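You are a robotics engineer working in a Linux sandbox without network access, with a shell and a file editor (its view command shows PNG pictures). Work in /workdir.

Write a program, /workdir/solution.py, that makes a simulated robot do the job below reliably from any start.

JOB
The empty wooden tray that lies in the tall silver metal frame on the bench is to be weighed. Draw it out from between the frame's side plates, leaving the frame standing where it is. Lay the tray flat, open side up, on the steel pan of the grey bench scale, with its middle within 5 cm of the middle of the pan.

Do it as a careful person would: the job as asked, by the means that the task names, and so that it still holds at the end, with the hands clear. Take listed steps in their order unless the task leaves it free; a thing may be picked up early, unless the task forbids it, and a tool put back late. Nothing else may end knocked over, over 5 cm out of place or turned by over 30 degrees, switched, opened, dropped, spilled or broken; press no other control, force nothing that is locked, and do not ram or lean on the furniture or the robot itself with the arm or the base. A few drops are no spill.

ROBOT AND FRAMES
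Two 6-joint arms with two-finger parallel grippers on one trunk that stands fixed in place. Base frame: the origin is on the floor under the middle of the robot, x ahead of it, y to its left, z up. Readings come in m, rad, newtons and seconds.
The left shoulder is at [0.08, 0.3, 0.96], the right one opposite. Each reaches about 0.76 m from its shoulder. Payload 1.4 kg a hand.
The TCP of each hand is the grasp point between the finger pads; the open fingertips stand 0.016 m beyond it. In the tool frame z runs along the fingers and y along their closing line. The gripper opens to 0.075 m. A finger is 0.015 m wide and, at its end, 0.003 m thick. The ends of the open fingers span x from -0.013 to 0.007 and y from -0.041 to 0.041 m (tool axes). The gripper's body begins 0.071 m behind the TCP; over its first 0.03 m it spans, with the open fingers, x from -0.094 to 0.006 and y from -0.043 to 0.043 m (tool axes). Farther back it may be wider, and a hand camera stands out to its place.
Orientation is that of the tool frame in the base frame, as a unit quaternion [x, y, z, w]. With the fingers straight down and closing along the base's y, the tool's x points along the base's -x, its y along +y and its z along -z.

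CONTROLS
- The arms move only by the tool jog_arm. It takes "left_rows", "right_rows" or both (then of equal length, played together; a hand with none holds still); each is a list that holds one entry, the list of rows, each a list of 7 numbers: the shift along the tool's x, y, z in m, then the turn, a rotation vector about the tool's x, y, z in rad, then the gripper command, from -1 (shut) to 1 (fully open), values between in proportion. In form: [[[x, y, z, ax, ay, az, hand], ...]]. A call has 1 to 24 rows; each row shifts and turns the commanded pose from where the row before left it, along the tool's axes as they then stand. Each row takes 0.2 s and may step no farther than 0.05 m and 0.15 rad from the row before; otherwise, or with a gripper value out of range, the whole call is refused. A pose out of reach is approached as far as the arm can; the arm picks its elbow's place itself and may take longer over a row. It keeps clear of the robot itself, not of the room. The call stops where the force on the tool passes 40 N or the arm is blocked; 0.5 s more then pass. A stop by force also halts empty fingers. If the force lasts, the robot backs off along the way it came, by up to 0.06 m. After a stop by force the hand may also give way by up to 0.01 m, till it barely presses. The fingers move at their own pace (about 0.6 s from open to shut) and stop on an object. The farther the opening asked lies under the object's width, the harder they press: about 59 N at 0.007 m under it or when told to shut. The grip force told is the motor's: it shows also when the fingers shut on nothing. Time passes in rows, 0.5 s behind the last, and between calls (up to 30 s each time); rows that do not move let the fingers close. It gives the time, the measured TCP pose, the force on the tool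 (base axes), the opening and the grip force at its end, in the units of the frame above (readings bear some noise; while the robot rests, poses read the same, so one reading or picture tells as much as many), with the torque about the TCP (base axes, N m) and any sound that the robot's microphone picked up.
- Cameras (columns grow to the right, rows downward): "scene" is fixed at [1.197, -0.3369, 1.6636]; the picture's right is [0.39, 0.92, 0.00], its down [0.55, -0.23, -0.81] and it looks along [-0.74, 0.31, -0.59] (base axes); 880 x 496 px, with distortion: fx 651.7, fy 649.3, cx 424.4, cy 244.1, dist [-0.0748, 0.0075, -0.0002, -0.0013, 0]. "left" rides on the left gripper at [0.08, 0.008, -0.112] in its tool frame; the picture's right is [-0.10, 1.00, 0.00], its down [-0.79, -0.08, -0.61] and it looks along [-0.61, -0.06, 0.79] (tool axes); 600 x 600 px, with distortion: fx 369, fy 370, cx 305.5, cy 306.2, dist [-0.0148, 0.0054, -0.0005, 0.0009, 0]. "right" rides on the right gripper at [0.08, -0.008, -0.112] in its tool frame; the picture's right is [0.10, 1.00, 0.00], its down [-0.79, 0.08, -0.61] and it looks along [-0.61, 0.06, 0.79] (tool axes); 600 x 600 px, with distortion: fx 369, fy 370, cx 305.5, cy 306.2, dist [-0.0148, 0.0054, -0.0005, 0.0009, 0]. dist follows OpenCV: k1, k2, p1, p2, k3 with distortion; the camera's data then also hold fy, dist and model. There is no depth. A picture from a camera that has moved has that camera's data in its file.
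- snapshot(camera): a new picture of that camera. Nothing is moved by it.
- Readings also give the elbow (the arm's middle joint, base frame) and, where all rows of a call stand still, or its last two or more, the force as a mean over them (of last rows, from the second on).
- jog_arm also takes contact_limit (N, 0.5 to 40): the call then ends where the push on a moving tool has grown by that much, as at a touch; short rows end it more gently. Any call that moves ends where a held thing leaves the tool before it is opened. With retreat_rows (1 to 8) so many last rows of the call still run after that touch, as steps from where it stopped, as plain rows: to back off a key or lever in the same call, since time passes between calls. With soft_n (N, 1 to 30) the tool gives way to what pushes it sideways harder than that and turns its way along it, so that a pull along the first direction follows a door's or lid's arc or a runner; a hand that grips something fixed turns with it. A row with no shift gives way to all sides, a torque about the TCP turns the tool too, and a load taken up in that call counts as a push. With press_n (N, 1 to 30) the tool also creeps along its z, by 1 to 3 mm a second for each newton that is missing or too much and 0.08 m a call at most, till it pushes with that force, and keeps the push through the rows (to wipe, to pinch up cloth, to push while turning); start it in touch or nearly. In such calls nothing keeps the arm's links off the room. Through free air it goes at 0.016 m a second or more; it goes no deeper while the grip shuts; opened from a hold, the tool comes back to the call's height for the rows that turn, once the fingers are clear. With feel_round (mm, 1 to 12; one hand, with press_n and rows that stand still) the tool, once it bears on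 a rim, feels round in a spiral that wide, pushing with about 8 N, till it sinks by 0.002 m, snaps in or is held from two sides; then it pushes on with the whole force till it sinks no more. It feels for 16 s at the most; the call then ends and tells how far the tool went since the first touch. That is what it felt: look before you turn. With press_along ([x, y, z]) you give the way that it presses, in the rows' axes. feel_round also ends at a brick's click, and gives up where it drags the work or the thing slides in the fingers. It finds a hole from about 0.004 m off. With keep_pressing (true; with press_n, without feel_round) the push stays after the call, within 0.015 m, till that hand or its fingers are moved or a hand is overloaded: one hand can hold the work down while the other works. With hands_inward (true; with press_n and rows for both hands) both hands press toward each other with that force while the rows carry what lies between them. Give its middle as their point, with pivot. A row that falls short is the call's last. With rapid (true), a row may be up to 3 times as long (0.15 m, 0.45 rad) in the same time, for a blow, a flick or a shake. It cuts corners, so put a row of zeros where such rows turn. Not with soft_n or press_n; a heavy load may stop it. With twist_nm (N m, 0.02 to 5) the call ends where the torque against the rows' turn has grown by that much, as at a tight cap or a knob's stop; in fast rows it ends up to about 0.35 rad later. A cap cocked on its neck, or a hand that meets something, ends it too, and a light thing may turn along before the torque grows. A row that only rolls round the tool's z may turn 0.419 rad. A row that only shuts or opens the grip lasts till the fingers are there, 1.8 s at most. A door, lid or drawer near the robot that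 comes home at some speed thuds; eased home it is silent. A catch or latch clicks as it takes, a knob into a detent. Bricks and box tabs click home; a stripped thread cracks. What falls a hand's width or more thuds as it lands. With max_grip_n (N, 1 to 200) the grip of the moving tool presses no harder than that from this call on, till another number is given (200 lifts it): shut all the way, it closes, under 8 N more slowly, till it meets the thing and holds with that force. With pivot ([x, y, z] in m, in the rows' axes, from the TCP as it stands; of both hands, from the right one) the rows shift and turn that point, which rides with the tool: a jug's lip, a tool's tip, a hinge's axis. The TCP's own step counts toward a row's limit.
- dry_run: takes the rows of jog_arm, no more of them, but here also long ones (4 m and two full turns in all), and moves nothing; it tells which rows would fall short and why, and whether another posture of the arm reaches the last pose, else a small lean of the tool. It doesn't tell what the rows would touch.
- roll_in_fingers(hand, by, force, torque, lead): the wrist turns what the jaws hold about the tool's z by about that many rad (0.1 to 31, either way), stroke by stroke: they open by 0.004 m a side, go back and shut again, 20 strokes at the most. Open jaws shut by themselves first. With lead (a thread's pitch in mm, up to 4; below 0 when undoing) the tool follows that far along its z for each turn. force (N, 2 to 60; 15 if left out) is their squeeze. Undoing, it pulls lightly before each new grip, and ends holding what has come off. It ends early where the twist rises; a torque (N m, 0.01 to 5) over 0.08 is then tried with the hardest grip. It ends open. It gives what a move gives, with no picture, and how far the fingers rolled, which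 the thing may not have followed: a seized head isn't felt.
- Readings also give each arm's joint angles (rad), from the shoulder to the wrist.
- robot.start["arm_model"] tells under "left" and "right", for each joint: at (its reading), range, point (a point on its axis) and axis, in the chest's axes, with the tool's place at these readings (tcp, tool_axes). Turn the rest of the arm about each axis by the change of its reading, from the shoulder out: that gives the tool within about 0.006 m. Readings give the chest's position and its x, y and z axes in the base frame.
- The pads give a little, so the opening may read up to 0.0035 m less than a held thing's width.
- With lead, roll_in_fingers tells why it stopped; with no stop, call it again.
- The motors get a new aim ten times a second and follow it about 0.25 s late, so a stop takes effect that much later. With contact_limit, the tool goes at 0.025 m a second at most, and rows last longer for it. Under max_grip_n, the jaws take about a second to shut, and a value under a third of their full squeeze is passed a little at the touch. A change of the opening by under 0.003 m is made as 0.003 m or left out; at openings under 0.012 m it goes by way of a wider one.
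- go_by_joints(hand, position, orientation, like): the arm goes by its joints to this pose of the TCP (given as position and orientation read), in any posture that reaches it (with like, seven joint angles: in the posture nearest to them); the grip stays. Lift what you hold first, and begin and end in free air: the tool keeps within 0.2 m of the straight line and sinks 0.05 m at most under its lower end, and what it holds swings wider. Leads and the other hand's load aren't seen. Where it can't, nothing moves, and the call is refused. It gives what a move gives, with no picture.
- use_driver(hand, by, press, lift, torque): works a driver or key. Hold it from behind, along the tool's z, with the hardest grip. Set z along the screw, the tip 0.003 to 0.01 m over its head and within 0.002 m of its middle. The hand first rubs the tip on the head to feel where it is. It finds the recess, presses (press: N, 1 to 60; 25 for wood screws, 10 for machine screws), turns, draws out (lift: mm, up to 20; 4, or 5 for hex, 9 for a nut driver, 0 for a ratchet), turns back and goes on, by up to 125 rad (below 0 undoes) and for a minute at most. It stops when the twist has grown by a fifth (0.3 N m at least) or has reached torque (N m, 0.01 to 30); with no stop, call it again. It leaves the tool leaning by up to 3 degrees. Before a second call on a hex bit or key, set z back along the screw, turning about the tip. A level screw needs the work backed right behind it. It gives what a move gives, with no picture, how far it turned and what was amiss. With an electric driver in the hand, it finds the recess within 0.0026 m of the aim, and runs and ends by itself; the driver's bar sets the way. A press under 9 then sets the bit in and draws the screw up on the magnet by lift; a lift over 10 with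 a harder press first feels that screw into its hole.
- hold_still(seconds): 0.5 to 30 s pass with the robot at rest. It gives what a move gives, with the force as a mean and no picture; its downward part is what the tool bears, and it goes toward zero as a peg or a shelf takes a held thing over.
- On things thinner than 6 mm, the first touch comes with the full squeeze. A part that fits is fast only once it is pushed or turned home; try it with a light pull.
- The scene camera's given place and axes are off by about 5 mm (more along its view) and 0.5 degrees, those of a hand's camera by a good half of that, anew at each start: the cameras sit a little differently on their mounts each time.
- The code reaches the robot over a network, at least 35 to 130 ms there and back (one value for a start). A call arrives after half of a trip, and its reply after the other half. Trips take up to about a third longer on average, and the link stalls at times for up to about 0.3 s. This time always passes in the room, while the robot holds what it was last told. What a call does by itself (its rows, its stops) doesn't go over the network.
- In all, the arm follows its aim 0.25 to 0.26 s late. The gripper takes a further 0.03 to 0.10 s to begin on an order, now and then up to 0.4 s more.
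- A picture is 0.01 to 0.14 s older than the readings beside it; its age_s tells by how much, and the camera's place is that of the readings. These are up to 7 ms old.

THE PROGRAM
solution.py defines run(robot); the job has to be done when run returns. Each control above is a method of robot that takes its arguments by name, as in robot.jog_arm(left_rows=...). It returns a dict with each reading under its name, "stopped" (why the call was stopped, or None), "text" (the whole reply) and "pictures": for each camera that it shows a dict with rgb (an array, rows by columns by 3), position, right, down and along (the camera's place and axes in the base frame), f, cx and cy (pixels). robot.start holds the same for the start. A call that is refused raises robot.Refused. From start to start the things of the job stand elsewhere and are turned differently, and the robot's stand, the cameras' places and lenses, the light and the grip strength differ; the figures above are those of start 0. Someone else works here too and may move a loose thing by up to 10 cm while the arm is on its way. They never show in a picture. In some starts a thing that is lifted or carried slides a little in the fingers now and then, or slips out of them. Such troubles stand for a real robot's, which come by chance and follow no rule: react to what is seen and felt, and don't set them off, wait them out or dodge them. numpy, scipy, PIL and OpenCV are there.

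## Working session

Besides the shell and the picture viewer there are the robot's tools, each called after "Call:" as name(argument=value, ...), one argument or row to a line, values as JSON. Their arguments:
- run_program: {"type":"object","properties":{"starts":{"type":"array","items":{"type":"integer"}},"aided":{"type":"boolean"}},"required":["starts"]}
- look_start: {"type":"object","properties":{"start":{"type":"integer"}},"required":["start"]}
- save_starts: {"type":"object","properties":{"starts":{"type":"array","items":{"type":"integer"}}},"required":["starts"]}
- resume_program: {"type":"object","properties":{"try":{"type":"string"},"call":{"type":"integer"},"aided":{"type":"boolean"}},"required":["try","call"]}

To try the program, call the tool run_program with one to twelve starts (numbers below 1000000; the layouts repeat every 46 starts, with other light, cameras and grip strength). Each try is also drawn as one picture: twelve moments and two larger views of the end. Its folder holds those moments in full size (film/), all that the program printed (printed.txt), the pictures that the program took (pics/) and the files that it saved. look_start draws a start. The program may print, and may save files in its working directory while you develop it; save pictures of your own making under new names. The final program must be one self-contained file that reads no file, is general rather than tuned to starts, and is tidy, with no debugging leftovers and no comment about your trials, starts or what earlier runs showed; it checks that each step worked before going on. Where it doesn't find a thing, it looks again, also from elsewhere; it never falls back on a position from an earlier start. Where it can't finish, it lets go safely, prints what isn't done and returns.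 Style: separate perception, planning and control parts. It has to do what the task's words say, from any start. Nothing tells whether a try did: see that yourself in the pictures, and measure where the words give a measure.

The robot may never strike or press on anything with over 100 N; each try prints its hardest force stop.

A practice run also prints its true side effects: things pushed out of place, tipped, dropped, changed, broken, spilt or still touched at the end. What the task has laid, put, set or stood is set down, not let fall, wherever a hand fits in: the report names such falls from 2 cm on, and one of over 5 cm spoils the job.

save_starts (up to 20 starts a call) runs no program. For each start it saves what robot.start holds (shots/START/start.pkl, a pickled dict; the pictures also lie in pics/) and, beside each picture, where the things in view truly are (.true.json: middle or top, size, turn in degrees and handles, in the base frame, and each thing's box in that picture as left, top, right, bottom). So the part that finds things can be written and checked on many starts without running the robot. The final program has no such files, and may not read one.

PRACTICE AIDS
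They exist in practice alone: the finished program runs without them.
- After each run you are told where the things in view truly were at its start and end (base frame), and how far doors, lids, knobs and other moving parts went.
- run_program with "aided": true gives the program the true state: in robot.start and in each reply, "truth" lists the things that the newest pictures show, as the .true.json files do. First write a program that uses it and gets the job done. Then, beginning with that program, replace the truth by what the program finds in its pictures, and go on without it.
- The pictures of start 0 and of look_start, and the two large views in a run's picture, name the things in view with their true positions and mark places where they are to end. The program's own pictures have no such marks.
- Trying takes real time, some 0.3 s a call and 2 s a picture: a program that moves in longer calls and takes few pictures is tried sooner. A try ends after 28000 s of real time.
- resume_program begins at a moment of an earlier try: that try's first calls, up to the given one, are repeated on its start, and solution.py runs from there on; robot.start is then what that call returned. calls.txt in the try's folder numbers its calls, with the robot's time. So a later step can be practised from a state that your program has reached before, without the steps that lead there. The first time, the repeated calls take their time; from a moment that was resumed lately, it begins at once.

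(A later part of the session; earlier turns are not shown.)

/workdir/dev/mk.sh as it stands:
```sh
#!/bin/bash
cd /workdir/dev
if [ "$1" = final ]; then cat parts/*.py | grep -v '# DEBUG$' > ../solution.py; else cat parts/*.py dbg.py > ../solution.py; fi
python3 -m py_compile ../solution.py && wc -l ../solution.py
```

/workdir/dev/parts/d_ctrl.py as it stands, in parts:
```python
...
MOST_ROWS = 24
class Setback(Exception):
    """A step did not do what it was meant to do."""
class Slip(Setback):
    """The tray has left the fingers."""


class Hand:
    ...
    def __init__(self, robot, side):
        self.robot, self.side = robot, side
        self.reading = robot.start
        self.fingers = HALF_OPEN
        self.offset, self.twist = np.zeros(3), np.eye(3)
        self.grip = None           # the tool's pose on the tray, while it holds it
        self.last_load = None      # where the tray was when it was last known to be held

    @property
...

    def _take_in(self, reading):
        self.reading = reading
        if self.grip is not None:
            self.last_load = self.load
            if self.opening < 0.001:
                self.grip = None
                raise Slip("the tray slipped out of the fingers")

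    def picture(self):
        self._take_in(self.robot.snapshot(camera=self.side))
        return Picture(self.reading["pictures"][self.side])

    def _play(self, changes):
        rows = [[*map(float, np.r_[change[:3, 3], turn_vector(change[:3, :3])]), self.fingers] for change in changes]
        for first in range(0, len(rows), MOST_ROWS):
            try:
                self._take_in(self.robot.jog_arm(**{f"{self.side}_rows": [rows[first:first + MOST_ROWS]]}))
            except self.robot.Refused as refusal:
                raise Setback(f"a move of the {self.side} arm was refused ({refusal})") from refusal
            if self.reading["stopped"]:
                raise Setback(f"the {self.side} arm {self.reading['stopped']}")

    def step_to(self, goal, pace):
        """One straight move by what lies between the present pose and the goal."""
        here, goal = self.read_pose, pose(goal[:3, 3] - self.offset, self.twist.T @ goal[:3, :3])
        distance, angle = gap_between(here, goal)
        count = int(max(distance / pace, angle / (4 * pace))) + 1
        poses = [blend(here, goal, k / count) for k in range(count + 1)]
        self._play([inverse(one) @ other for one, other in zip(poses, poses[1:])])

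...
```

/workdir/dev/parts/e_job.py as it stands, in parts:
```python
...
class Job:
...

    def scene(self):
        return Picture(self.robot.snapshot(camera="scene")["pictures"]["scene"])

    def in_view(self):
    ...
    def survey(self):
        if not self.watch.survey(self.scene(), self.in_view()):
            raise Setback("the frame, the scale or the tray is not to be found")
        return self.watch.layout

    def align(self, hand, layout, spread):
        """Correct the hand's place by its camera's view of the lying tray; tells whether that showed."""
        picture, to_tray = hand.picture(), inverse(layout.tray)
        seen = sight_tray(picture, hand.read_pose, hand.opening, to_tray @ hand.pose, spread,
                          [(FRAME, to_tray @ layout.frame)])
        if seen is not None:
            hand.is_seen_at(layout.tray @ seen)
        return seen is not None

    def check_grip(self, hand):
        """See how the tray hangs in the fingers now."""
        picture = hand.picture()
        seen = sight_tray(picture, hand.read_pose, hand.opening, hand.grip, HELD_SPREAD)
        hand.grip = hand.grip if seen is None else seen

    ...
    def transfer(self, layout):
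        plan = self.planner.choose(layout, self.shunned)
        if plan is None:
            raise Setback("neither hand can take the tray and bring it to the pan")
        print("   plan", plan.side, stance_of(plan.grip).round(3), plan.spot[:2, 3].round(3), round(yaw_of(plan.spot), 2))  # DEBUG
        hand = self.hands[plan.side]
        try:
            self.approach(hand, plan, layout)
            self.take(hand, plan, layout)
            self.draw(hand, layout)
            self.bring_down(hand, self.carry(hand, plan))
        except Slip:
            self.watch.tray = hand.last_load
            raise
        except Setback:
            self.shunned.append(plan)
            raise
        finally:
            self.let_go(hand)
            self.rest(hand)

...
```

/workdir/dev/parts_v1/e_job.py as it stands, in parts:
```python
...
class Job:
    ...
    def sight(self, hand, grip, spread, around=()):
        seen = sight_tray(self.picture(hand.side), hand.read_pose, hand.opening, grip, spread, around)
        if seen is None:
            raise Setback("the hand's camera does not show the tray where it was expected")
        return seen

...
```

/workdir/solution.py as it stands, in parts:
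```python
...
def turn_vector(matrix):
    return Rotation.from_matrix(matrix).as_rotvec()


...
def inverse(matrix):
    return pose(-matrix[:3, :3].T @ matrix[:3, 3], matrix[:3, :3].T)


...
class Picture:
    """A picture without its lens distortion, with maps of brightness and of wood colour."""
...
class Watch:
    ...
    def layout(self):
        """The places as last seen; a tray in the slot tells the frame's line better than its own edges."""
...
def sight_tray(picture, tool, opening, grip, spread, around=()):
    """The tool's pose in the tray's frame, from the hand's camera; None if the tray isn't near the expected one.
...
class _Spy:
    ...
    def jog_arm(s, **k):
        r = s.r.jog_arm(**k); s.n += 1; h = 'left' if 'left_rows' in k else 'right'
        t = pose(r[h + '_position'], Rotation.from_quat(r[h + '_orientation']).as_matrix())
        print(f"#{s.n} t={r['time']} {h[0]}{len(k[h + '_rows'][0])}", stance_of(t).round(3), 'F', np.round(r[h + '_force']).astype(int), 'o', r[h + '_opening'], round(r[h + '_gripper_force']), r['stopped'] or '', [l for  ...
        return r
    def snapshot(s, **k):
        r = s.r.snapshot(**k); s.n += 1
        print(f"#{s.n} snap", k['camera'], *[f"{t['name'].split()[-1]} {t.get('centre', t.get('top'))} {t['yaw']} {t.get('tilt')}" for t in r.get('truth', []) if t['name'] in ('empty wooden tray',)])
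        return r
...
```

Call:
run_program(
  starts=[23,2,3,4,5,6,7,8,11,12,15,26],
  aided=true,
)

```text
start 23: the program crashed; ended at 49 s after 26 calls; force stops 0; side effects: none; picture: runs/011_start23/film.png
truly, at the start (base frame, m): empty wooden tray middle [0.68, -0.276, 0.897], turned -90.0 degrees; bench scale pan top [0.74, 0.054, 0.985], turned -90.0 degrees; left bench drawer middle [0.549, 0.4, 0.752], slid to 0.0 (shut 0.0, open 0.36); right bench drawer middle [0.549, -0.5, 0.752], slid to 0.0 (shut 0.0, open 0.36); bench scale tare button middle [0.546, -0.006, 0.944], slid to -0.0 (shut 0.0, open 0.002); metal frame middle [0.68, -0.276, 1.045], turned -90.0 degrees
truly, at the end (base frame, m): empty wooden tray middle [0.68, -0.276, 0.897], turned -90.0 degrees; bench scale pan top [0.74, 0.054, 0.985], turned -90.0 degrees; right bench drawer middle [0.549, -0.5, 0.752], slid to 0.0 (shut 0.0, open 0.36)
truly, parts that move: left bench drawer slides from 0 (shut) to 360 (open) mm: 0 at the start, 0 to 0 on the way, 0 at the end; right bench drawer slides from 0 (shut) to 360 (open) mm: 0 at the start, 0 to 0 on the way, 0 at the end; bench scale tare button slides from 0 (shut) to 2 (open) mm: -0 at the start, -0 to -0 on the way, -0 at the end
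Traceback (most recent call last):
  File "solution.py", line 1204, in run
    def run(robot): _run(_Spy(robot))
                    ~~~~^^^^^^^^^^^^^
  File "solution.py", line 1180, in run
    amiss = Job(robot).do()
  File "solution.py", line 1173, in do
    self.transfer(layout)
    ~~~~~~~~~~~~~^^^^^^^^
  File "solution.py", line 1146, in transfer
    self.approach(hand, plan, layout)
    ~~~~~~~~~~~~~^^^^^^^^^^^^^^^^^^^^
  File "solution.py", line 1081, in approach
    if not self.align(hand, layout, FAR_SPREAD):
           ~~~~~~~~~~^^^^^^^^^^^^^^^^^^^^^^^^^^
  File "solution.py", line 1035, in align
    seen = sight_tray(picture, hand.read_pose, hand.opening, to_tray @ hand.pose, spread,
                               ^^^^^^^^^^^^^^
  File "solution.py", line 910, in read_pose
    return pose(self.reading[f"{self.side}_position"],
                ~~~~~~~~~~~~^^^^^^^^^^^^^^^^^^^^^^^^^
KeyError: 'right_position'

start 2: the program crashed; ended at 53 s after 26 calls; force stops 0; side effects: none; picture: runs/011_start2/film.png
truly, at the start (base frame, m): empty wooden tray middle [0.518, -0.03, 0.897], turned -90.0 degrees; bench scale pan top [0.574, 0.3, 0.98], turned -90.0 degrees; bench scale tare button middle [0.382, 0.24, 0.932], slid to -0.0 (shut 0.0, open 0.002); brass cartridge middle [0.58, -0.31, 0.893], turned 3.0 degrees; bench scale middle [0.551, 0.3, 1.054], turned -90.0 degrees; right bench drawer middle [0.549, -0.2, 0.752], slid to 0.0 (shut 0.0, open 0.36); brass cartridge middle [0.602, -0.31, 0.893], turned 3.0 degrees; brass cartridge middle [0.623, -0.31, 0.893], turned 3.0 degrees; brass cartridge middle [0.645, -0.31, 0.893], turned 3.0 degrees; brass cartridge middle [0.602, -0.51, 0.893], turned 3.0 degrees; brass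 cartridge middle [0.58, -0.51, 0.893], turned 3.0 degrees; brass cartridge middle [0.666, -0.31, 0.893], turned 3.0 degrees; part-filled wooden tray middle [0.688, -0.31, 0.893], turned -90.0 degrees; brass cartridge middle [0.645, -0.51, 0.893], turned 3.0 degrees; brass cartridge middle [0.623, -0.51, 0.893], turned 3.0 degrees; brass cartridge middle [0.71, -0.31, 0.893], turned 3.0 degrees
truly, at the end (base frame, m): empty wooden tray middle [0.518, -0.03, 0.897], turned -90.0 degrees; bench scale pan top [0.574, 0.3, 0.98], turned -90.0 degrees; bench scale tare button middle [0.382, 0.24, 0.932], slid to -0.0 (shut 0.0, open 0.002); brass cartridge middle [0.58, -0.51, 0.893], turned 3.0 degrees; brass cartridge middle [0.602, -0.51, 0.893], turned 3.0 degrees; brass cartridge middle [0.623, -0.51, 0.893], turned 3.0 degrees; brass cartridge middle [0.58, -0.31, 0.893], turned 3.0 degrees; bench scale middle [0.551, 0.3, 1.054], turned -90.0 degrees; brass cartridge middle [0.645, -0.51, 0.893], turned 3.0 degrees
truly, parts that move: bench scale tare button slides from 0 (shut) to 2 (open) mm: -0 at the start, -0 to -0 on the way, -0 at the end; right bench drawer slides from 0 (shut) to 360 (open) mm: 0 at the start, 0 to 0 on the way, 0 at the end
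Traceback (most recent call last):
  File "solution.py", line 1204, in run
    def run(robot): _run(_Spy(robot))
                    ~~~~^^^^^^^^^^^^^
  File "solution.py", line 1180, in run
    amiss = Job(robot).do()
  File "solution.py", line 1173, in do
    self.transfer(layout)
    ~~~~~~~~~~~~~^^^^^^^^
  File "solution.py", line 1146, in transfer
    self.approach(hand, plan, layout)
    ~~~~~~~~~~~~~^^^^^^^^^^^^^^^^^^^^
  File "solution.py", line 1081, in approach
    if not self.align(hand, layout, FAR_SPREAD):
           ~~~~~~~~~~^^^^^^^^^^^^^^^^^^^^^^^^^^
  File "solution.py", line 1035, in align
    seen = sight_tray(picture, hand.read_pose, hand.opening, to_tray @ hand.pose, spread,
                               ^^^^^^^^^^^^^^
  File "solution.py", line 910, in read_pose
    return pose(self.reading[f"{self.side}_position"],
                ~~~~~~~~~~~~^^^^^^^^^^^^^^^^^^^^^^^^^
KeyError: 'left_position'

start 3: the program crashed; ended at 54 s after 26 calls; force stops 0; side effects: none; picture: runs/011_start3/film.png
truly, at the start (base frame, m): empty wooden tray middle [0.481, 0.02, 0.897], turned -90.0 degrees; bench scale pan top [0.541, 0.35, 0.985], turned -90.0 degrees; bench scale tare button middle [0.347, 0.29, 0.944], slid to -0.0 (shut 0.0, open 0.002); brass cartridge middle [0.543, -0.26, 0.893], turned 3.0 degrees; brass cartridge middle [0.565, -0.26, 0.893], turned 3.0 degrees; right bench drawer middle [0.499, -0.15, 0.752], slid to 0.0 (shut 0.0, open 0.36); brass cartridge middle [0.586, -0.26, 0.893], turned 3.0 degrees; brass cartridge middle [0.565, -0.46, 0.893], turned 3.0 degrees; brass cartridge middle [0.543, -0.46, 0.893], turned 3.0 degrees; brass cartridge middle [0.608, -0.26, 0.893], turned 3.0 degrees;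 brass cartridge middle [0.629, -0.26, 0.893], turned 3.0 degrees; bench scale middle [0.521, 0.35, 1.06], turned -90.0 degrees; brass cartridge middle [0.586, -0.46, 0.893], turned 3.0 degrees; brass cartridge middle [0.608, -0.46, 0.893], turned 3.0 degrees; part-filled wooden tray middle [0.651, -0.26, 0.893], turned -90.0 degrees; brass cartridge middle [0.673, -0.26, 0.893], turned 3.0 degrees
truly, at the end (base frame, m): empty wooden tray middle [0.481, 0.02, 0.897], turned -90.0 degrees; bench scale pan top [0.541, 0.35, 0.985], turned -90.0 degrees; bench scale tare button middle [0.347, 0.29, 0.944], slid to -0.0 (shut 0.0, open 0.002); bench scale middle [0.521, 0.35, 1.06], turned -90.0 degrees; brass cartridge middle [0.543, -0.46, 0.893], turned 3.0 degrees; brass cartridge middle [0.565, -0.46, 0.893], turned 3.0 degrees; brass cartridge middle [0.586, -0.46, 0.893], turned 3.0 degrees; brass cartridge middle [0.608, -0.46, 0.893], turned 3.0 degrees; brass cartridge middle [0.629, -0.46, 0.893], turned 3.0 degrees; brass cartridge middle [0.543, -0.26, 0.893], turned 3.0 degrees
truly, parts that move: bench scale tare button slides from 0 (shut) to 2 (open) mm: -0 at the start, -0 to -0 on the way, -0 at the end; right bench drawer slides from 0 (shut) to 360 (open) mm: 0 at the start, 0 to 0 on the way, 0 at the end
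Traceback (most recent call last):
  File "solution.py", line 1204, in run
    def run(robot): _run(_Spy(robot))
                    ~~~~^^^^^^^^^^^^^
  File "solution.py", line 1180, in run
    amiss = Job(robot).do()
  File "solution.py", line 1173, in do
    self.transfer(layout)
    ~~~~~~~~~~~~~^^^^^^^^
  File "solution.py", line 1146, in transfer
    self.approach(hand, plan, layout)
    ~~~~~~~~~~~~~^^^^^^^^^^^^^^^^^^^^
  File "solution.py", line 1081, in approach
    if not self.align(hand, layout, FAR_SPREAD):
           ~~~~~~~~~~^^^^^^^^^^^^^^^^^^^^^^^^^^
  File "solution.py", line 1035, in align
    seen = sight_tray(picture, hand.read_pose, hand.opening, to_tray @ hand.pose, spread,
                               ^^^^^^^^^^^^^^
  File "solution.py", line 910, in read_pose
    return pose(self.reading[f"{self.side}_position"],
                ~~~~~~~~~~~~^^^^^^^^^^^^^^^^^^^^^^^^^
KeyError: 'left_position'

start 4: the program crashed; ended at 50 s after 25 calls; force stops 0; side effects: none; picture: runs/011_start4/film.png
truly, at the start (base frame, m): empty wooden tray middle [0.517, 0.07, 0.897], turned -90.0 degrees; bench scale tare button middle [0.381, 0.34, 0.932], slid to -0.0 (shut 0.0, open 0.002); brass cartridge middle [0.579, -0.41, 0.893], turned 3.0 degrees; brass cartridge middle [0.601, -0.41, 0.893], turned 3.0 degrees; brass cartridge middle [0.622, -0.41, 0.893], turned 3.0 degrees; right bench drawer middle [0.549, -0.1, 0.752], slid to 0.0 (shut 0.0, open 0.36); brass cartridge middle [0.644, -0.41, 0.893], turned 3.0 degrees; bench scale middle [0.55, 0.4, 1.054], turned -90.0 degrees; brass cartridge middle [0.665, -0.41, 0.893], turned 3.0 degrees; part-filled wooden tray middle [0.687, -0.21, 0.893], turned -90.0 degrees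; full wooden tray middle [0.687, -0.41, 0.893], turned -90.0 degrees
truly, at the end (base frame, m): empty wooden tray middle [0.517, 0.07, 0.897], turned -90.0 degrees; bench scale tare button middle [0.381, 0.34, 0.932], slid to -0.0 (shut 0.0, open 0.002); bench scale middle [0.55, 0.4, 1.054], turned -90.0 degrees; brass cartridge middle [0.579, -0.41, 0.893], turned 3.0 degrees; brass cartridge middle [0.601, -0.41, 0.893], turned 3.0 degrees; brass cartridge middle [0.622, -0.41, 0.893], turned 3.0 degrees
truly, parts that move: bench scale tare button slides from 0 (shut) to 2 (open) mm: -0 at the start, -0 to -0 on the way, -0 at the end; right bench drawer slides from 0 (shut) to 360 (open) mm: 0 at the start, 0 to 0 on the way, 0 at the end
Traceback (most recent call last):
  File "solution.py", line 1204, in run
    def run(robot): _run(_Spy(robot))
                    ~~~~^^^^^^^^^^^^^
  File "solution.py", line 1180, in run
    amiss = Job(robot).do()
  File "solution.py", line 1173, in do
    self.transfer(layout)
    ~~~~~~~~~~~~~^^^^^^^^
  File "solution.py", line 1146, in transfer
    self.approach(hand, plan, layout)
    ~~~~~~~~~~~~~^^^^^^^^^^^^^^^^^^^^
  File "solution.py", line 1081, in approach
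    if not self.align(hand, layout, FAR_SPREAD):
           ~~~~~~~~~~^^^^^^^^^^^^^^^^^^^^^^^^^^
  File "solution.py", line 1035, in align
    seen = sight_tray(picture, hand.read_pose, hand.opening, to_tray @ hand.pose, spread,
                               ^^^^^^^^^^^^^^
  File "solution.py", line 910, in read_pose
    return pose(self.reading[f"{self.side}_position"],
                ~~~~~~~~~~~~^^^^^^^^^^^^^^^^^^^^^^^^^
KeyError: 'left_position'

start 5: the program crashed; ended at 48 s after 25 calls; force stops 0; side effects: none; picture: runs/011_start5/film.png
truly, at the start (base frame, m): empty wooden tray middle [0.58, -0.275, 0.897], turned -90.0 degrees; bench scale pan top [0.64, 0.055, 0.985], turned -90.0 degrees; left bench drawer middle [0.449, 0.4, 0.752], slid to 0.0 (shut 0.0, open 0.36); right bench drawer middle [0.449, -0.5, 0.752], slid to 0.0 (shut 0.0, open 0.36); metal frame middle [0.58, -0.275, 1.045], turned -90.0 degrees; bench scale middle [0.62, 0.055, 1.06], turned -90.0 degrees; brass cartridge middle [0.642, -0.555, 0.893], turned 3.0 degrees
truly, at the end (base frame, m): empty wooden tray middle [0.58, -0.275, 0.897], turned -90.0 degrees; bench scale pan top [0.64, 0.055, 0.985], turned -90.0 degrees; right bench drawer middle [0.449, -0.5, 0.752], slid to 0.0 (shut 0.0, open 0.36); left bench drawer middle [0.449, 0.4, 0.752], slid to 0.0 (shut 0.0, open 0.36); metal frame middle [0.58, -0.275, 1.045], turned -90.0 degrees; brass cartridge middle [0.642, -0.555, 0.893], turned 3.0 degrees
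truly, parts that move: left bench drawer slides from 0 (shut) to 360 (open) mm: 0 at the start, 0 to 0 on the way, 0 at the end; right bench drawer slides from 0 (shut) to 360 (open) mm: 0 at the start, 0 to 0 on the way, 0 at the end; bench scale tare button slides from 0 (shut) to 2 (open) mm: -0 at the start, -0 to -0 on the way, -0 at the end
Traceback (most recent call last):
  File "solution.py", line 1204, in run
    def run(robot): _run(_Spy(robot))
                    ~~~~^^^^^^^^^^^^^
  File "solution.py", line 1180, in run
    amiss = Job(robot).do()
  File "solution.py", line 1173, in do
    self.transfer(layout)
    ~~~~~~~~~~~~~^^^^^^^^
  File "solution.py", line 1146, in transfer
    self.approach(hand, plan, layout)
    ~~~~~~~~~~~~~^^^^^^^^^^^^^^^^^^^^
  File "solution.py", line 1081, in approach
    if not self.align(hand, layout, FAR_SPREAD):
           ~~~~~~~~~~^^^^^^^^^^^^^^^^^^^^^^^^^^
  File "solution.py", line 1035, in align
    seen = sight_tray(picture, hand.read_pose, hand.opening, to_tray @ hand.pose, spread,
                               ^^^^^^^^^^^^^^
  File "solution.py", line 910, in read_pose
    return pose(self.reading[f"{self.side}_position"],
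                ~~~~~~~~~~~~^^^^^^^^^^^^^^^^^^^^^^^^^
KeyError: 'right_position'

start 6: the program crashed; ended at 51 s after 25 calls; force stops 0; side effects: none; picture: runs/011_start6/film.png
truly, at the start (base frame, m): empty wooden tray middle [0.498, 0.02, 0.897], turned -90.0 degrees; bench scale pan top [0.558, 0.35, 0.985], turned -90.0 degrees; bench scale tare button middle [0.364, 0.29, 0.944], slid to -0.0 (shut 0.0, open 0.002); brass cartridge middle [0.56, -0.26, 0.893], turned 3.0 degrees; right bench drawer middle [0.499, -0.15, 0.752], slid to 0.0 (shut 0.0, open 0.36); brass cartridge middle [0.582, -0.26, 0.893], turned 3.0 degrees; brass cartridge middle [0.603, -0.26, 0.893], turned 3.0 degrees; brass cartridge middle [0.582, -0.46, 0.893], turned 3.0 degrees; brass cartridge middle [0.625, -0.26, 0.893], turned 3.0 degrees; brass cartridge middle [0.646, -0.26, 0.893], turned 3.0 degrees; bench scale middle [0.538, 0.35, 1.06], turned -90.0 degrees; brass cartridge middle [0.603, -0.46, 0.893], turned 3.0 degrees; brass cartridge middle [0.625, -0.46, 0.893], turned 3.0 degrees; part-filled wooden tray middle [0.668, -0.26, 0.893], turned -90.0 degrees; brass cartridge middle [0.646, -0.46, 0.893], turned 3.0 degrees; brass cartridge middle [0.668, -0.46, 0.893], turned 3.0 degrees
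truly, at the end (base frame, m): empty wooden tray middle [0.498, 0.02, 0.897], turned -90.0 degrees; bench scale pan top [0.558, 0.35, 0.985], turned -90.0 degrees; brass cartridge middle [0.56, -0.46, 0.893], turned 3.0 degrees; bench scale middle [0.538, 0.35, 1.06], turned -90.0 degrees; brass cartridge middle [0.582, -0.46, 0.893], turned 3.0 degrees; brass cartridge middle [0.603, -0.46, 0.893], turned 3.0 degrees; brass cartridge middle [0.625, -0.46, 0.893], turned 3.0 degrees; brass cartridge middle [0.56, -0.26, 0.893], turned 3.0 degrees; brass cartridge middle [0.646, -0.46, 0.893], turned 3.0 degrees
truly, parts that move: bench scale tare button slides from 0 (shut) to 2 (open) mm: -0 at the start, -0 to -0 on the way, -0 at the end; right bench drawer slides from 0 (shut) to 360 (open) mm: 0 at the start, 0 to 0 on the way, 0 at the end
Traceback (most recent call last):
  File "solution.py", line 1204, in run
    def run(robot): _run(_Spy(robot))
                    ~~~~^^^^^^^^^^^^^
  File "solution.py", line 1180, in run
    amiss = Job(robot).do()
  File "solution.py", line 1173, in do
    self.transfer(layout)
    ~~~~~~~~~~~~~^^^^^^^^
  File "solution.py", line 1146, in transfer
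    self.approach(hand, plan, layout)
    ~~~~~~~~~~~~~^^^^^^^^^^^^^^^^^^^^
  File "solution.py", line 1081, in approach
    if not self.align(hand, layout, FAR_SPREAD):
           ~~~~~~~~~~^^^^^^^^^^^^^^^^^^^^^^^^^^
  File "solution.py", line 1035, in align
    seen = sight_tray(picture, hand.read_pose, hand.opening, to_tray @ hand.pose, spread,
                               ^^^^^^^^^^^^^^
  File "solution.py", line 910, in read_pose
    return pose(self.reading[f"{self.side}_position"],
                ~~~~~~~~~~~~^^^^^^^^^^^^^^^^^^^^^^^^^
KeyError: 'left_position'

start 7: the program crashed; ended at 54 s after 25 calls; force stops 0; side effects: none; picture: runs/011_start7/film.png
truly, at the start (base frame, m): empty wooden tray middle [0.614, -0.13, 0.897], turned -90.0 degrees; bench scale pan top [0.674, 0.2, 0.985], turned -90.0 degrees; bench scale tare button middle [0.48, 0.14, 0.944], slid to -0.0 (shut 0.0, open 0.002); right bench drawer middle [0.449, -0.3, 0.752], slid to 0.0 (shut 0.0, open 0.36); bench scale middle [0.654, 0.2, 1.06], turned -90.0 degrees; left bench drawer middle [0.449, 0.6, 0.752], slid to 0.0 (shut 0.0, open 0.36)
truly, at the end (base frame, m): empty wooden tray middle [0.614, -0.13, 0.897], turned -90.0 degrees; bench scale pan top [0.674, 0.2, 0.985], turned -90.0 degrees; right bench drawer middle [0.449, -0.3, 0.752], slid to 0.0 (shut 0.0, open 0.36)
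truly, parts that move: bench scale tare button slides from 0 (shut) to 2 (open) mm: -0 at the start, -0 to -0 on the way, -0 at the end; right bench drawer slides from 0 (shut) to 360 (open) mm: 0 at the start, 0 to 0 on the way, 0 at the end; left bench drawer slides from 0 (shut) to 360 (open) mm: 0 at the start, 0 to 0 on the way, 0 at the end
Traceback (most recent call last):
  File "solution.py", line 1204, in run
    def run(robot): _run(_Spy(robot))
                    ~~~~^^^^^^^^^^^^^
  File "solution.py", line 1180, in run
    amiss = Job(robot).do()
  File "solution.py", line 1173, in do
    self.transfer(layout)
    ~~~~~~~~~~~~~^^^^^^^^
  File "solution.py", line 1146, in transfer
    self.approach(hand, plan, layout)
    ~~~~~~~~~~~~~^^^^^^^^^^^^^^^^^^^^
  File "solution.py", line 1081, in approach
    if not self.align(hand, layout, FAR_SPREAD):
           ~~~~~~~~~~^^^^^^^^^^^^^^^^^^^^^^^^^^
  File "solution.py", line 1035, in align
    seen = sight_tray(picture, hand.read_pose, hand.opening, to_tray @ hand.pose, spread,
                               ^^^^^^^^^^^^^^
  File "solution.py", line 910, in read_pose
    return pose(self.reading[f"{self.side}_position"],
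                ~~~~~~~~~~~~^^^^^^^^^^^^^^^^^^^^^^^^^
KeyError: 'left_position'

start 8: the program crashed; ended at 53 s after 25 calls; force stops 0; side effects: none; picture: runs/011_start8/film.png
truly, at the start (base frame, m): empty wooden tray middle [0.555, -0.18, 0.897], turned -90.0 degrees; bench scale pan top [0.615, 0.15, 0.985], turned -90.0 degrees; right bench drawer middle [0.499, -0.35, 0.752], slid to 0.0 (shut 0.0, open 0.36); left bench drawer middle [0.499, 0.55, 0.752], slid to 0.0 (shut 0.0, open 0.36); bench scale middle [0.595, 0.15, 1.06], turned -90.0 degrees; brass cartridge middle [0.617, -0.46, 0.893], turned 3.0 degrees; brass cartridge middle [0.639, -0.46, 0.893], turned 3.0 degrees; metal frame middle [0.555, -0.18, 1.045], turned -90.0 degrees; brass cartridge middle [0.66, -0.46, 0.893], turned 3.0 degrees; brass cartridge middle [0.682, -0.46, 0.893], turned 3.0 degrees; brass cartridge middle [0.703, -0.46, 0.893], turned 3.0 degrees; part-filled wooden tray middle [0.725, -0.46, 0.893], turned -90.0 degrees
truly, at the end (base frame, m): empty wooden tray middle [0.555, -0.18, 0.897], turned -90.0 degrees; bench scale pan top [0.615, 0.15, 0.985], turned -90.0 degrees; brass cartridge middle [0.617, -0.46, 0.893], turned 3.0 degrees; brass cartridge middle [0.639, -0.46, 0.893], turned 3.0 degrees; brass cartridge middle [0.617, -0.66, 0.893], turned 3.0 degrees; right bench drawer middle [0.499, -0.35, 0.752], slid to 0.0 (shut 0.0, open 0.36); brass cartridge middle [0.639, -0.66, 0.893], turned 3.0 degrees
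truly, parts that move: right bench drawer slides from 0 (shut) to 360 (open) mm: 0 at the start, 0 to 0 on the way, 0 at the end; left bench drawer slides from 0 (shut) to 360 (open) mm: 0 at the start, 0 to 0 on the way, 0 at the end
Traceback (most recent call last):
  File "solution.py", line 1204, in run
    def run(robot): _run(_Spy(robot))
                    ~~~~^^^^^^^^^^^^^
  File "solution.py", line 1180, in run
    amiss = Job(robot).do()
  File "solution.py", line 1173, in do
    self.transfer(layout)
    ~~~~~~~~~~~~~^^^^^^^^
  File "solution.py", line 1146, in transfer
    self.approach(hand, plan, layout)
    ~~~~~~~~~~~~~^^^^^^^^^^^^^^^^^^^^
  File "solution.py", line 1081, in approach
    if not self.align(hand, layout, FAR_SPREAD):
           ~~~~~~~~~~^^^^^^^^^^^^^^^^^^^^^^^^^^
  File "solution.py", line 1035, in align
    seen = sight_tray(picture, hand.read_pose, hand.opening, to_tray @ hand.pose, spread,
                               ^^^^^^^^^^^^^^
  File "solution.py", line 910, in read_pose
    return pose(self.reading[f"{self.side}_position"],
                ~~~~~~~~~~~~^^^^^^^^^^^^^^^^^^^^^^^^^
KeyError: 'left_position'

start 11: the program crashed; ended at 54 s after 24 calls; force stops 0; side effects: none; picture: runs/011_start11/film.png
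truly, at the start (base frame, m): empty wooden tray middle [0.479, -0.13, 0.897], turned -90.0 degrees; bench scale pan top [0.539, 0.2, 0.985], turned -90.0 degrees; bench scale tare button middle [0.345, 0.14, 0.944], slid to -0.0 (shut 0.0, open 0.002); bench scale middle [0.519, 0.2, 1.06], turned -90.0 degrees; brass cartridge middle [0.541, -0.41, 0.893], turned 3.0 degrees; brass cartridge middle [0.563, -0.41, 0.893], turned 3.0 degrees; brass cartridge middle [0.563, -0.61, 0.893], turned 3.0 degrees; brass cartridge middle [0.584, -0.41, 0.893], turned 3.0 degrees; right bench drawer middle [0.449, -0.3, 0.752], slid to 0.0 (shut 0.0, open 0.36); brass cartridge middle [0.606, -0.41, 0.893], turned 3.0 degrees; brass cartridge middle [0.627, -0.41, 0.893], turned 3.0 degrees; metal frame middle [0.479, -0.13, 1.045], turned -90.0 degrees; left bench drawer middle [0.449, 0.6, 0.752], slid to 0.0 (shut 0.0, open 0.36); part-filled wooden tray middle [0.649, -0.41, 0.893], turned -90.0 degrees
truly, at the end (base frame, m): empty wooden tray middle [0.479, -0.13, 0.897], turned -90.0 degrees; bench scale pan top [0.539, 0.2, 0.985], turned -90.0 degrees; brass cartridge middle [0.541, -0.61, 0.893], turned 3.0 degrees; brass cartridge middle [0.541, -0.41, 0.893], turned 3.0 degrees; brass cartridge middle [0.563, -0.61, 0.893], turned 3.0 degrees; left bench drawer middle [0.449, 0.6, 0.752], slid to 0.0 (shut 0.0, open 0.36); brass cartridge middle [0.563, -0.41, 0.893], turned 3.0 degrees; brass cartridge middle [0.584, -0.61, 0.893], turned 3.0 degrees; brass cartridge middle [0.584, -0.41, 0.893], turned 3.0 degrees; brass cartridge middle [0.606, -0.61, 0.893], turned 3.0 degrees; bench scale tare button middle [0.345, 0.14, 0.944], slid to -0.0 (shut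 0.0, open 0.002); brass cartridge middle [0.606, -0.41, 0.893], turned 3.0 degrees; brass cartridge middle [0.627, -0.61, 0.893], turned 3.0 degrees; brass cartridge middle [0.627, -0.41, 0.893], turned 3.0 degrees
truly, parts that move: bench scale tare button slides from 0 (shut) to 2 (open) mm: -0 at the start, -0 to -0 on the way, -0 at the end; right bench drawer slides from 0 (shut) to 360 (open) mm: 0 at the start, 0 to 0 on the way, 0 at the end; left bench drawer slides from 0 (shut) to 360 (open) mm: 0 at the start, 0 to 0 on the way, 0 at the end
Traceback (most recent call last):
  File "solution.py", line 1204, in run
    def run(robot): _run(_Spy(robot))
                    ~~~~^^^^^^^^^^^^^
  File "solution.py", line 1180, in run
    amiss = Job(robot).do()
  File "solution.py", line 1173, in do
    self.transfer(layout)
    ~~~~~~~~~~~~~^^^^^^^^
  File "solution.py", line 1146, in transfer
    self.approach(hand, plan, layout)
    ~~~~~~~~~~~~~^^^^^^^^^^^^^^^^^^^^
  File "solution.py", line 1081, in approach
    if not self.align(hand, layout, FAR_SPREAD):
           ~~~~~~~~~~^^^^^^^^^^^^^^^^^^^^^^^^^^
  File "solution.py", line 1035, in align
    seen = sight_tray(picture, hand.read_pose, hand.opening, to_tray @ hand.pose, spread,
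                               ^^^^^^^^^^^^^^
  File "solution.py", line 910, in read_pose
    return pose(self.reading[f"{self.side}_position"],
                ~~~~~~~~~~~~^^^^^^^^^^^^^^^^^^^^^^^^^
KeyError: 'left_position'

start 12: the program crashed; ended at 54 s after 25 calls; force stops 0; side effects: none; picture: runs/011_start12/film.png
truly, at the start (base frame, m): empty wooden tray middle [0.587, -0.13, 0.897], turned -90.0 degrees; bench scale pan top [0.647, 0.2, 0.985], turned -90.0 degrees; bench scale tare button middle [0.453, 0.14, 0.944], slid to -0.0 (shut 0.0, open 0.002); right bench drawer middle [0.549, -0.3, 0.752], slid to 0.0 (shut 0.0, open 0.36); bench scale middle [0.627, 0.2, 1.06], turned -90.0 degrees; brass cartridge middle [0.649, -0.41, 0.893], turned 3.0 degrees; brass cartridge middle [0.671, -0.41, 0.893], turned 3.0 degrees; brass cartridge middle [0.692, -0.41, 0.893], turned 3.0 degrees; metal frame middle [0.587, -0.13, 1.045], turned -90.0 degrees; left bench drawer middle [0.549, 0.6, 0.752], slid to 0.0 (shut 0.0, open 0.36); brass cartridge middle [0.714, -0.41, 0.893], turned 3.0 degrees; brass cartridge middle [0.735, -0.41, 0.893], turned 3.0 degrees
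truly, at the end (base frame, m): empty wooden tray middle [0.587, -0.13, 0.897], turned -90.0 degrees; bench scale pan top [0.647, 0.2, 0.985], turned -90.0 degrees; bench scale tare button middle [0.453, 0.14, 0.944], slid to -0.0 (shut 0.0, open 0.002)
truly, parts that move: bench scale tare button slides from 0 (shut) to 2 (open) mm: -0 at the start, -0 to -0 on the way, -0 at the end; right bench drawer slides from 0 (shut) to 360 (open) mm: 0 at the start, 0 to 0 on the way, 0 at the end; left bench drawer slides from 0 (shut) to 360 (open) mm: 0 at the start, 0 to 0 on the way, 0 at the end
Traceback (most recent call last):
  File "solution.py", line 1204, in run
    def run(robot): _run(_Spy(robot))
                    ~~~~^^^^^^^^^^^^^
  File "solution.py", line 1180, in run
    amiss = Job(robot).do()
  File "solution.py", line 1173, in do
    self.transfer(layout)
    ~~~~~~~~~~~~~^^^^^^^^
  File "solution.py", line 1146, in transfer
    self.approach(hand, plan, layout)
    ~~~~~~~~~~~~~^^^^^^^^^^^^^^^^^^^^
  File "solution.py", line 1081, in approach
    if not self.align(hand, layout, FAR_SPREAD):
           ~~~~~~~~~~^^^^^^^^^^^^^^^^^^^^^^^^^^
  File "solution.py", line 1035, in align
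    seen = sight_tray(picture, hand.read_pose, hand.opening, to_tray @ hand.pose, spread,
                               ^^^^^^^^^^^^^^
  File "solution.py", line 910, in read_pose
    return pose(self.reading[f"{self.side}_position"],
                ~~~~~~~~~~~~^^^^^^^^^^^^^^^^^^^^^^^^^
KeyError: 'left_position'

start 15: the program crashed; ended at 54 s after 25 calls; force stops 0; side effects: none; picture: runs/011_start15/film.png
truly, at the start (base frame, m): empty wooden tray middle [0.605, -0.18, 0.897], turned -90.0 degrees; bench scale pan top [0.665, 0.15, 0.985], turned -90.0 degrees; right bench drawer middle [0.599, -0.35, 0.752], slid to 0.0 (shut 0.0, open 0.36); bench scale tare button middle [0.471, 0.09, 0.944], slid to -0.0 (shut 0.0, open 0.002); brass cartridge middle [0.667, -0.46, 0.893], turned 3.0 degrees; brass cartridge middle [0.689, -0.46, 0.893], turned 3.0 degrees; metal frame middle [0.605, -0.18, 1.045], turned -90.0 degrees; brass cartridge middle [0.71, -0.46, 0.893], turned 3.0 degrees; brass cartridge middle [0.732, -0.46, 0.893], turned 3.0 degrees; bench scale middle [0.645, 0.15, 1.06], turned -90.0 degrees; brass cartridge middle [0.753, -0.46, 0.893], turned 3.0 degrees; left bench drawer middle [0.599, 0.55, 0.752], slid to 0.0 (shut 0.0, open 0.36); part-filled wooden tray middle [0.775, -0.46, 0.893], turned -90.0 degrees; brass cartridge middle [0.797, -0.46, 0.893], turned 3.0 degrees
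truly, at the end (base frame, m): empty wooden tray middle [0.605, -0.18, 0.897], turned -90.0 degrees; bench scale pan top [0.665, 0.15, 0.985], turned -90.0 degrees
truly, parts that move: right bench drawer slides from 0 (shut) to 360 (open) mm: 0 at the start, 0 to 0 on the way, 0 at the end; bench scale tare button slides from 0 (shut) to 2 (open) mm: -0 at the start, -0 to -0 on the way, -0 at the end; left bench drawer slides from 0 (shut) to 360 (open) mm: 0 at the start, 0 to 0 on the way, 0 at the end
Traceback (most recent call last):
  File "solution.py", line 1204, in run
    def run(robot): _run(_Spy(robot))
                    ~~~~^^^^^^^^^^^^^
  File "solution.py", line 1180, in run
    amiss = Job(robot).do()
  File "solution.py", line 1173, in do
    self.transfer(layout)
    ~~~~~~~~~~~~~^^^^^^^^
  File "solution.py", line 1146, in transfer
    self.approach(hand, plan, layout)
    ~~~~~~~~~~~~~^^^^^^^^^^^^^^^^^^^^
  File "solution.py", line 1081, in approach
    if not self.align(hand, layout, FAR_SPREAD):
           ~~~~~~~~~~^^^^^^^^^^^^^^^^^^^^^^^^^^
  File "solution.py", line 1035, in align
    seen = sight_tray(picture, hand.read_pose, hand.opening, to_tray @ hand.pose, spread,
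                               ^^^^^^^^^^^^^^
  File "solution.py", line 910, in read_pose
    return pose(self.reading[f"{self.side}_position"],
                ~~~~~~~~~~~~^^^^^^^^^^^^^^^^^^^^^^^^^
KeyError: 'left_position'

start 26: the program crashed; ended at 51 s after 25 calls; force stops 0; side effects: none; picture: runs/011_start26/film.png
truly, at the start (base frame, m): empty wooden tray middle [0.463, -0.08, 0.897], turned -90.0 degrees; bench scale pan top [0.523, 0.25, 0.985], turned -90.0 degrees; bench scale tare button middle [0.329, 0.19, 0.944], slid to -0.0 (shut 0.0, open 0.002); bench scale middle [0.503, 0.25, 1.06], turned -90.0 degrees; brass cartridge middle [0.525, -0.36, 0.893], turned 3.0 degrees; brass cartridge middle [0.525, -0.56, 0.893], turned 3.0 degrees; brass cartridge middle [0.547, -0.56, 0.893], turned 3.0 degrees; brass cartridge middle [0.547, -0.36, 0.893], turned 3.0 degrees; brass cartridge middle [0.568, -0.36, 0.893], turned 3.0 degrees; brass cartridge middle [0.568, -0.56, 0.893], turned 3.0 degrees; brass cartridge middle [0.59, -0.56, 0.893], turned 3.0 degrees; brass cartridge middle [0.59, -0.36, 0.893], turned 3.0 degrees; brass cartridge middle [0.611, -0.36, 0.893], turned 3.0 degrees; right bench drawer middle [0.449, -0.25, 0.752], slid to 0.0 (shut 0.0, open 0.36); brass cartridge middle [0.611, -0.56, 0.893], turned 3.0 degrees; metal frame middle [0.463, -0.08, 1.045], turned -90.0 degrees
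truly, at the end (base frame, m): empty wooden tray middle [0.463, -0.08, 0.897], turned -90.0 degrees; bench scale pan top [0.523, 0.25, 0.985], turned -90.0 degrees; brass cartridge middle [0.525, -0.56, 0.893], turned 3.0 degrees; brass cartridge middle [0.547, -0.56, 0.893], turned 3.0 degrees; brass cartridge middle [0.525, -0.36, 0.893], turned 3.0 degrees; brass cartridge middle [0.568, -0.56, 0.893], turned 3.0 degrees; bench scale tare button middle [0.329, 0.19, 0.944], slid to -0.0 (shut 0.0, open 0.002); brass cartridge middle [0.59, -0.56, 0.893], turned 3.0 degrees; brass cartridge middle [0.547, -0.36, 0.893], turned 3.0 degrees; brass cartridge middle [0.568, -0.36, 0.893], turned 3.0 degrees; left bench drawer middle [0.449, 0.65, 0.752], slid to 0.0 (shut 0.0, open 0.36); brass cartridge middle [0.611, -0.56, 0.893], turned 3.0 degrees; bench scale middle [0.503, 0.25, 1.06], turned -90.0 degrees; brass cartridge middle [0.59, -0.36, 0.893], turned 3.0 degrees; brass cartridge middle [0.633, -0.56, 0.893], turned 3.0 degrees; brass cartridge middle [0.611, -0.36, 0.893], turned 3.0 degrees
truly, parts that move: bench scale tare button slides from 0 (shut) to 2 (open) mm: -0 at the start, -0 to -0 on the way, -0 at the end; right bench drawer slides from 0 (shut) to 360 (open) mm: 0 at the start, 0 to 0 on the way, 0 at the end; left bench drawer slides from 0 (shut) to 360 (open) mm: 0 at the start, 0 to 0 on the way, 0 at the end
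Traceback (most recent call last):
  File "solution.py", line 1204, in run
    def run(robot): _run(_Spy(robot))
                    ~~~~^^^^^^^^^^^^^
  File "solution.py", line 1180, in run
    amiss = Job(robot).do()
  File "solution.py", line 1173, in do
    self.transfer(layout)
    ~~~~~~~~~~~~~^^^^^^^^
  File "solution.py", line 1146, in transfer
    self.approach(hand, plan, layout)
    ~~~~~~~~~~~~~^^^^^^^^^^^^^^^^^^^^
  File "solution.py", line 1081, in approach
    if not self.align(hand, layout, FAR_SPREAD):
           ~~~~~~~~~~^^^^^^^^^^^^^^^^^^^^^^^^^^
  File "solution.py", line 1035, in align
    seen = sight_tray(picture, hand.read_pose, hand.opening, to_tray @ hand.pose, spread,
                               ^^^^^^^^^^^^^^
  File "solution.py", line 910, in read_pose
    return pose(self.reading[f"{self.side}_position"],
                ~~~~~~~~~~~~^^^^^^^^^^^^^^^^^^^^^^^^^
KeyError: 'right_position'
```

```bash
cd /workdir/dev; python3 - <<'EOF'
p='/workdir/dev/parts/d_ctrl.py'; s=open(p).read()
a=s.index("    def _take_in(self, reading):"); b=s.index("    def step_to(self")
s=s[:a]+'''    def _play(self, changes):
        rows = [[*map(float, np.r_[change[:3, 3], turn_vector(change[:3, :3])]), self.fingers] for change in changes]
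        for first in range(0, len(rows), MOST_ROWS):
            try:
                self.reading = self.robot.jog_arm(**{f"{self.side}_rows": [rows[first:first + MOST_ROWS]]})
            except self.robot.Refused as refusal:
                raise Setback(f"a move of the {self.side} arm was refused ({refusal})") from refusal
            if self.grip is not None and self.opening < 0.001:
                last_place, self.grip = self.load, None
                raise Slip(last_place)
            if self.reading["stopped"]:
                raise Setback(f"the {self.side} arm {self.reading['stopped']}")

'''+s[b:]
s=s.replace('''    """The tray has left the fingers."""
''','''    """The tray has left the fingers at about this place."""

    def __init__(self, place):
        super().__init__("the tray slipped out of the fingers")
        self.place = place
''')
s=s.replace("        self.last_load = None      # where the tray was when it was last known to be held\n","")
open(p,'w').write(s)
p='/workdir/dev/parts/e_job.py'; s=open(p).read()
s=s.replace('''    def scene(self):
        return Picture(self.robot.snapshot(camera="scene")["pictures"]["scene"])
''','''    def picture(self, camera="scene"):
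        return Picture(self.robot.snapshot(camera=camera)["pictures"][camera])
''').replace("self.scene()","self.picture()")
s=s.replace('''        picture, to_tray = hand.picture(), inverse(layout.tray)
        seen = sight_tray(picture, hand.read_pose,''','''        to_tray = inverse(layout.tray)
        seen = sight_tray(self.picture(hand.side), hand.read_pose,''')
s=s.replace('''        picture = hand.picture()
        seen = sight_tray(picture, hand.read_pose,''','''        seen = sight_tray(self.picture(hand.side), hand.read_pose,''')
s=s.replace('''        except Slip:
            self.watch.tray = hand.last_load''','''        except Slip as slip:
            self.watch.tray = slip.place''')
open(p,'w').write(s)
EOF
./mk.sh; python3 -m pyflakes ../solution.py 2>&1 | head
```

```text
1197 ../solution.py
python3.13: No module named pyflakes
```

Call:
run_program(
  starts=[23],
  aided=true,
)

```text
start 23: the program ran to its end; ended at 94 s after 63 calls; force stops 0; side effects: none; picture: runs/012_start23/film.png
truly, at the start (base frame, m): empty wooden tray middle [0.68, -0.276, 0.897], turned -90.0 degrees; bench scale pan top [0.74, 0.054, 0.985], turned -90.0 degrees; left bench drawer middle [0.549, 0.4, 0.752], slid to 0.0 (shut 0.0, open 0.36); right bench drawer middle [0.549, -0.5, 0.752], slid to 0.0 (shut 0.0, open 0.36); bench scale tare button middle [0.546, -0.006, 0.944], slid to -0.0 (shut 0.0, open 0.002); metal frame middle [0.68, -0.276, 1.045], turned -90.0 degrees
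truly, at the end (base frame, m): empty wooden tray middle [0.731, 0.051, 0.998], turned -80.0 degrees; bench scale pan top [0.74, 0.054, 0.985], turned -90.0 degrees
truly, parts that move: left bench drawer slides from 0 (shut) to 360 (open) mm: 0 at the start, 0 to 0 on the way, 0 at the end; right bench drawer slides from 0 (shut) to 360 (open) mm: 0 at the start, 0 to 0 on the way, 0 at the end; bench scale tare button slides from 0 (shut) to 2 (open) mm: -0 at the start, -0 to -0 on the way, -0 at the end
Done: the tray lies on the pan.
```

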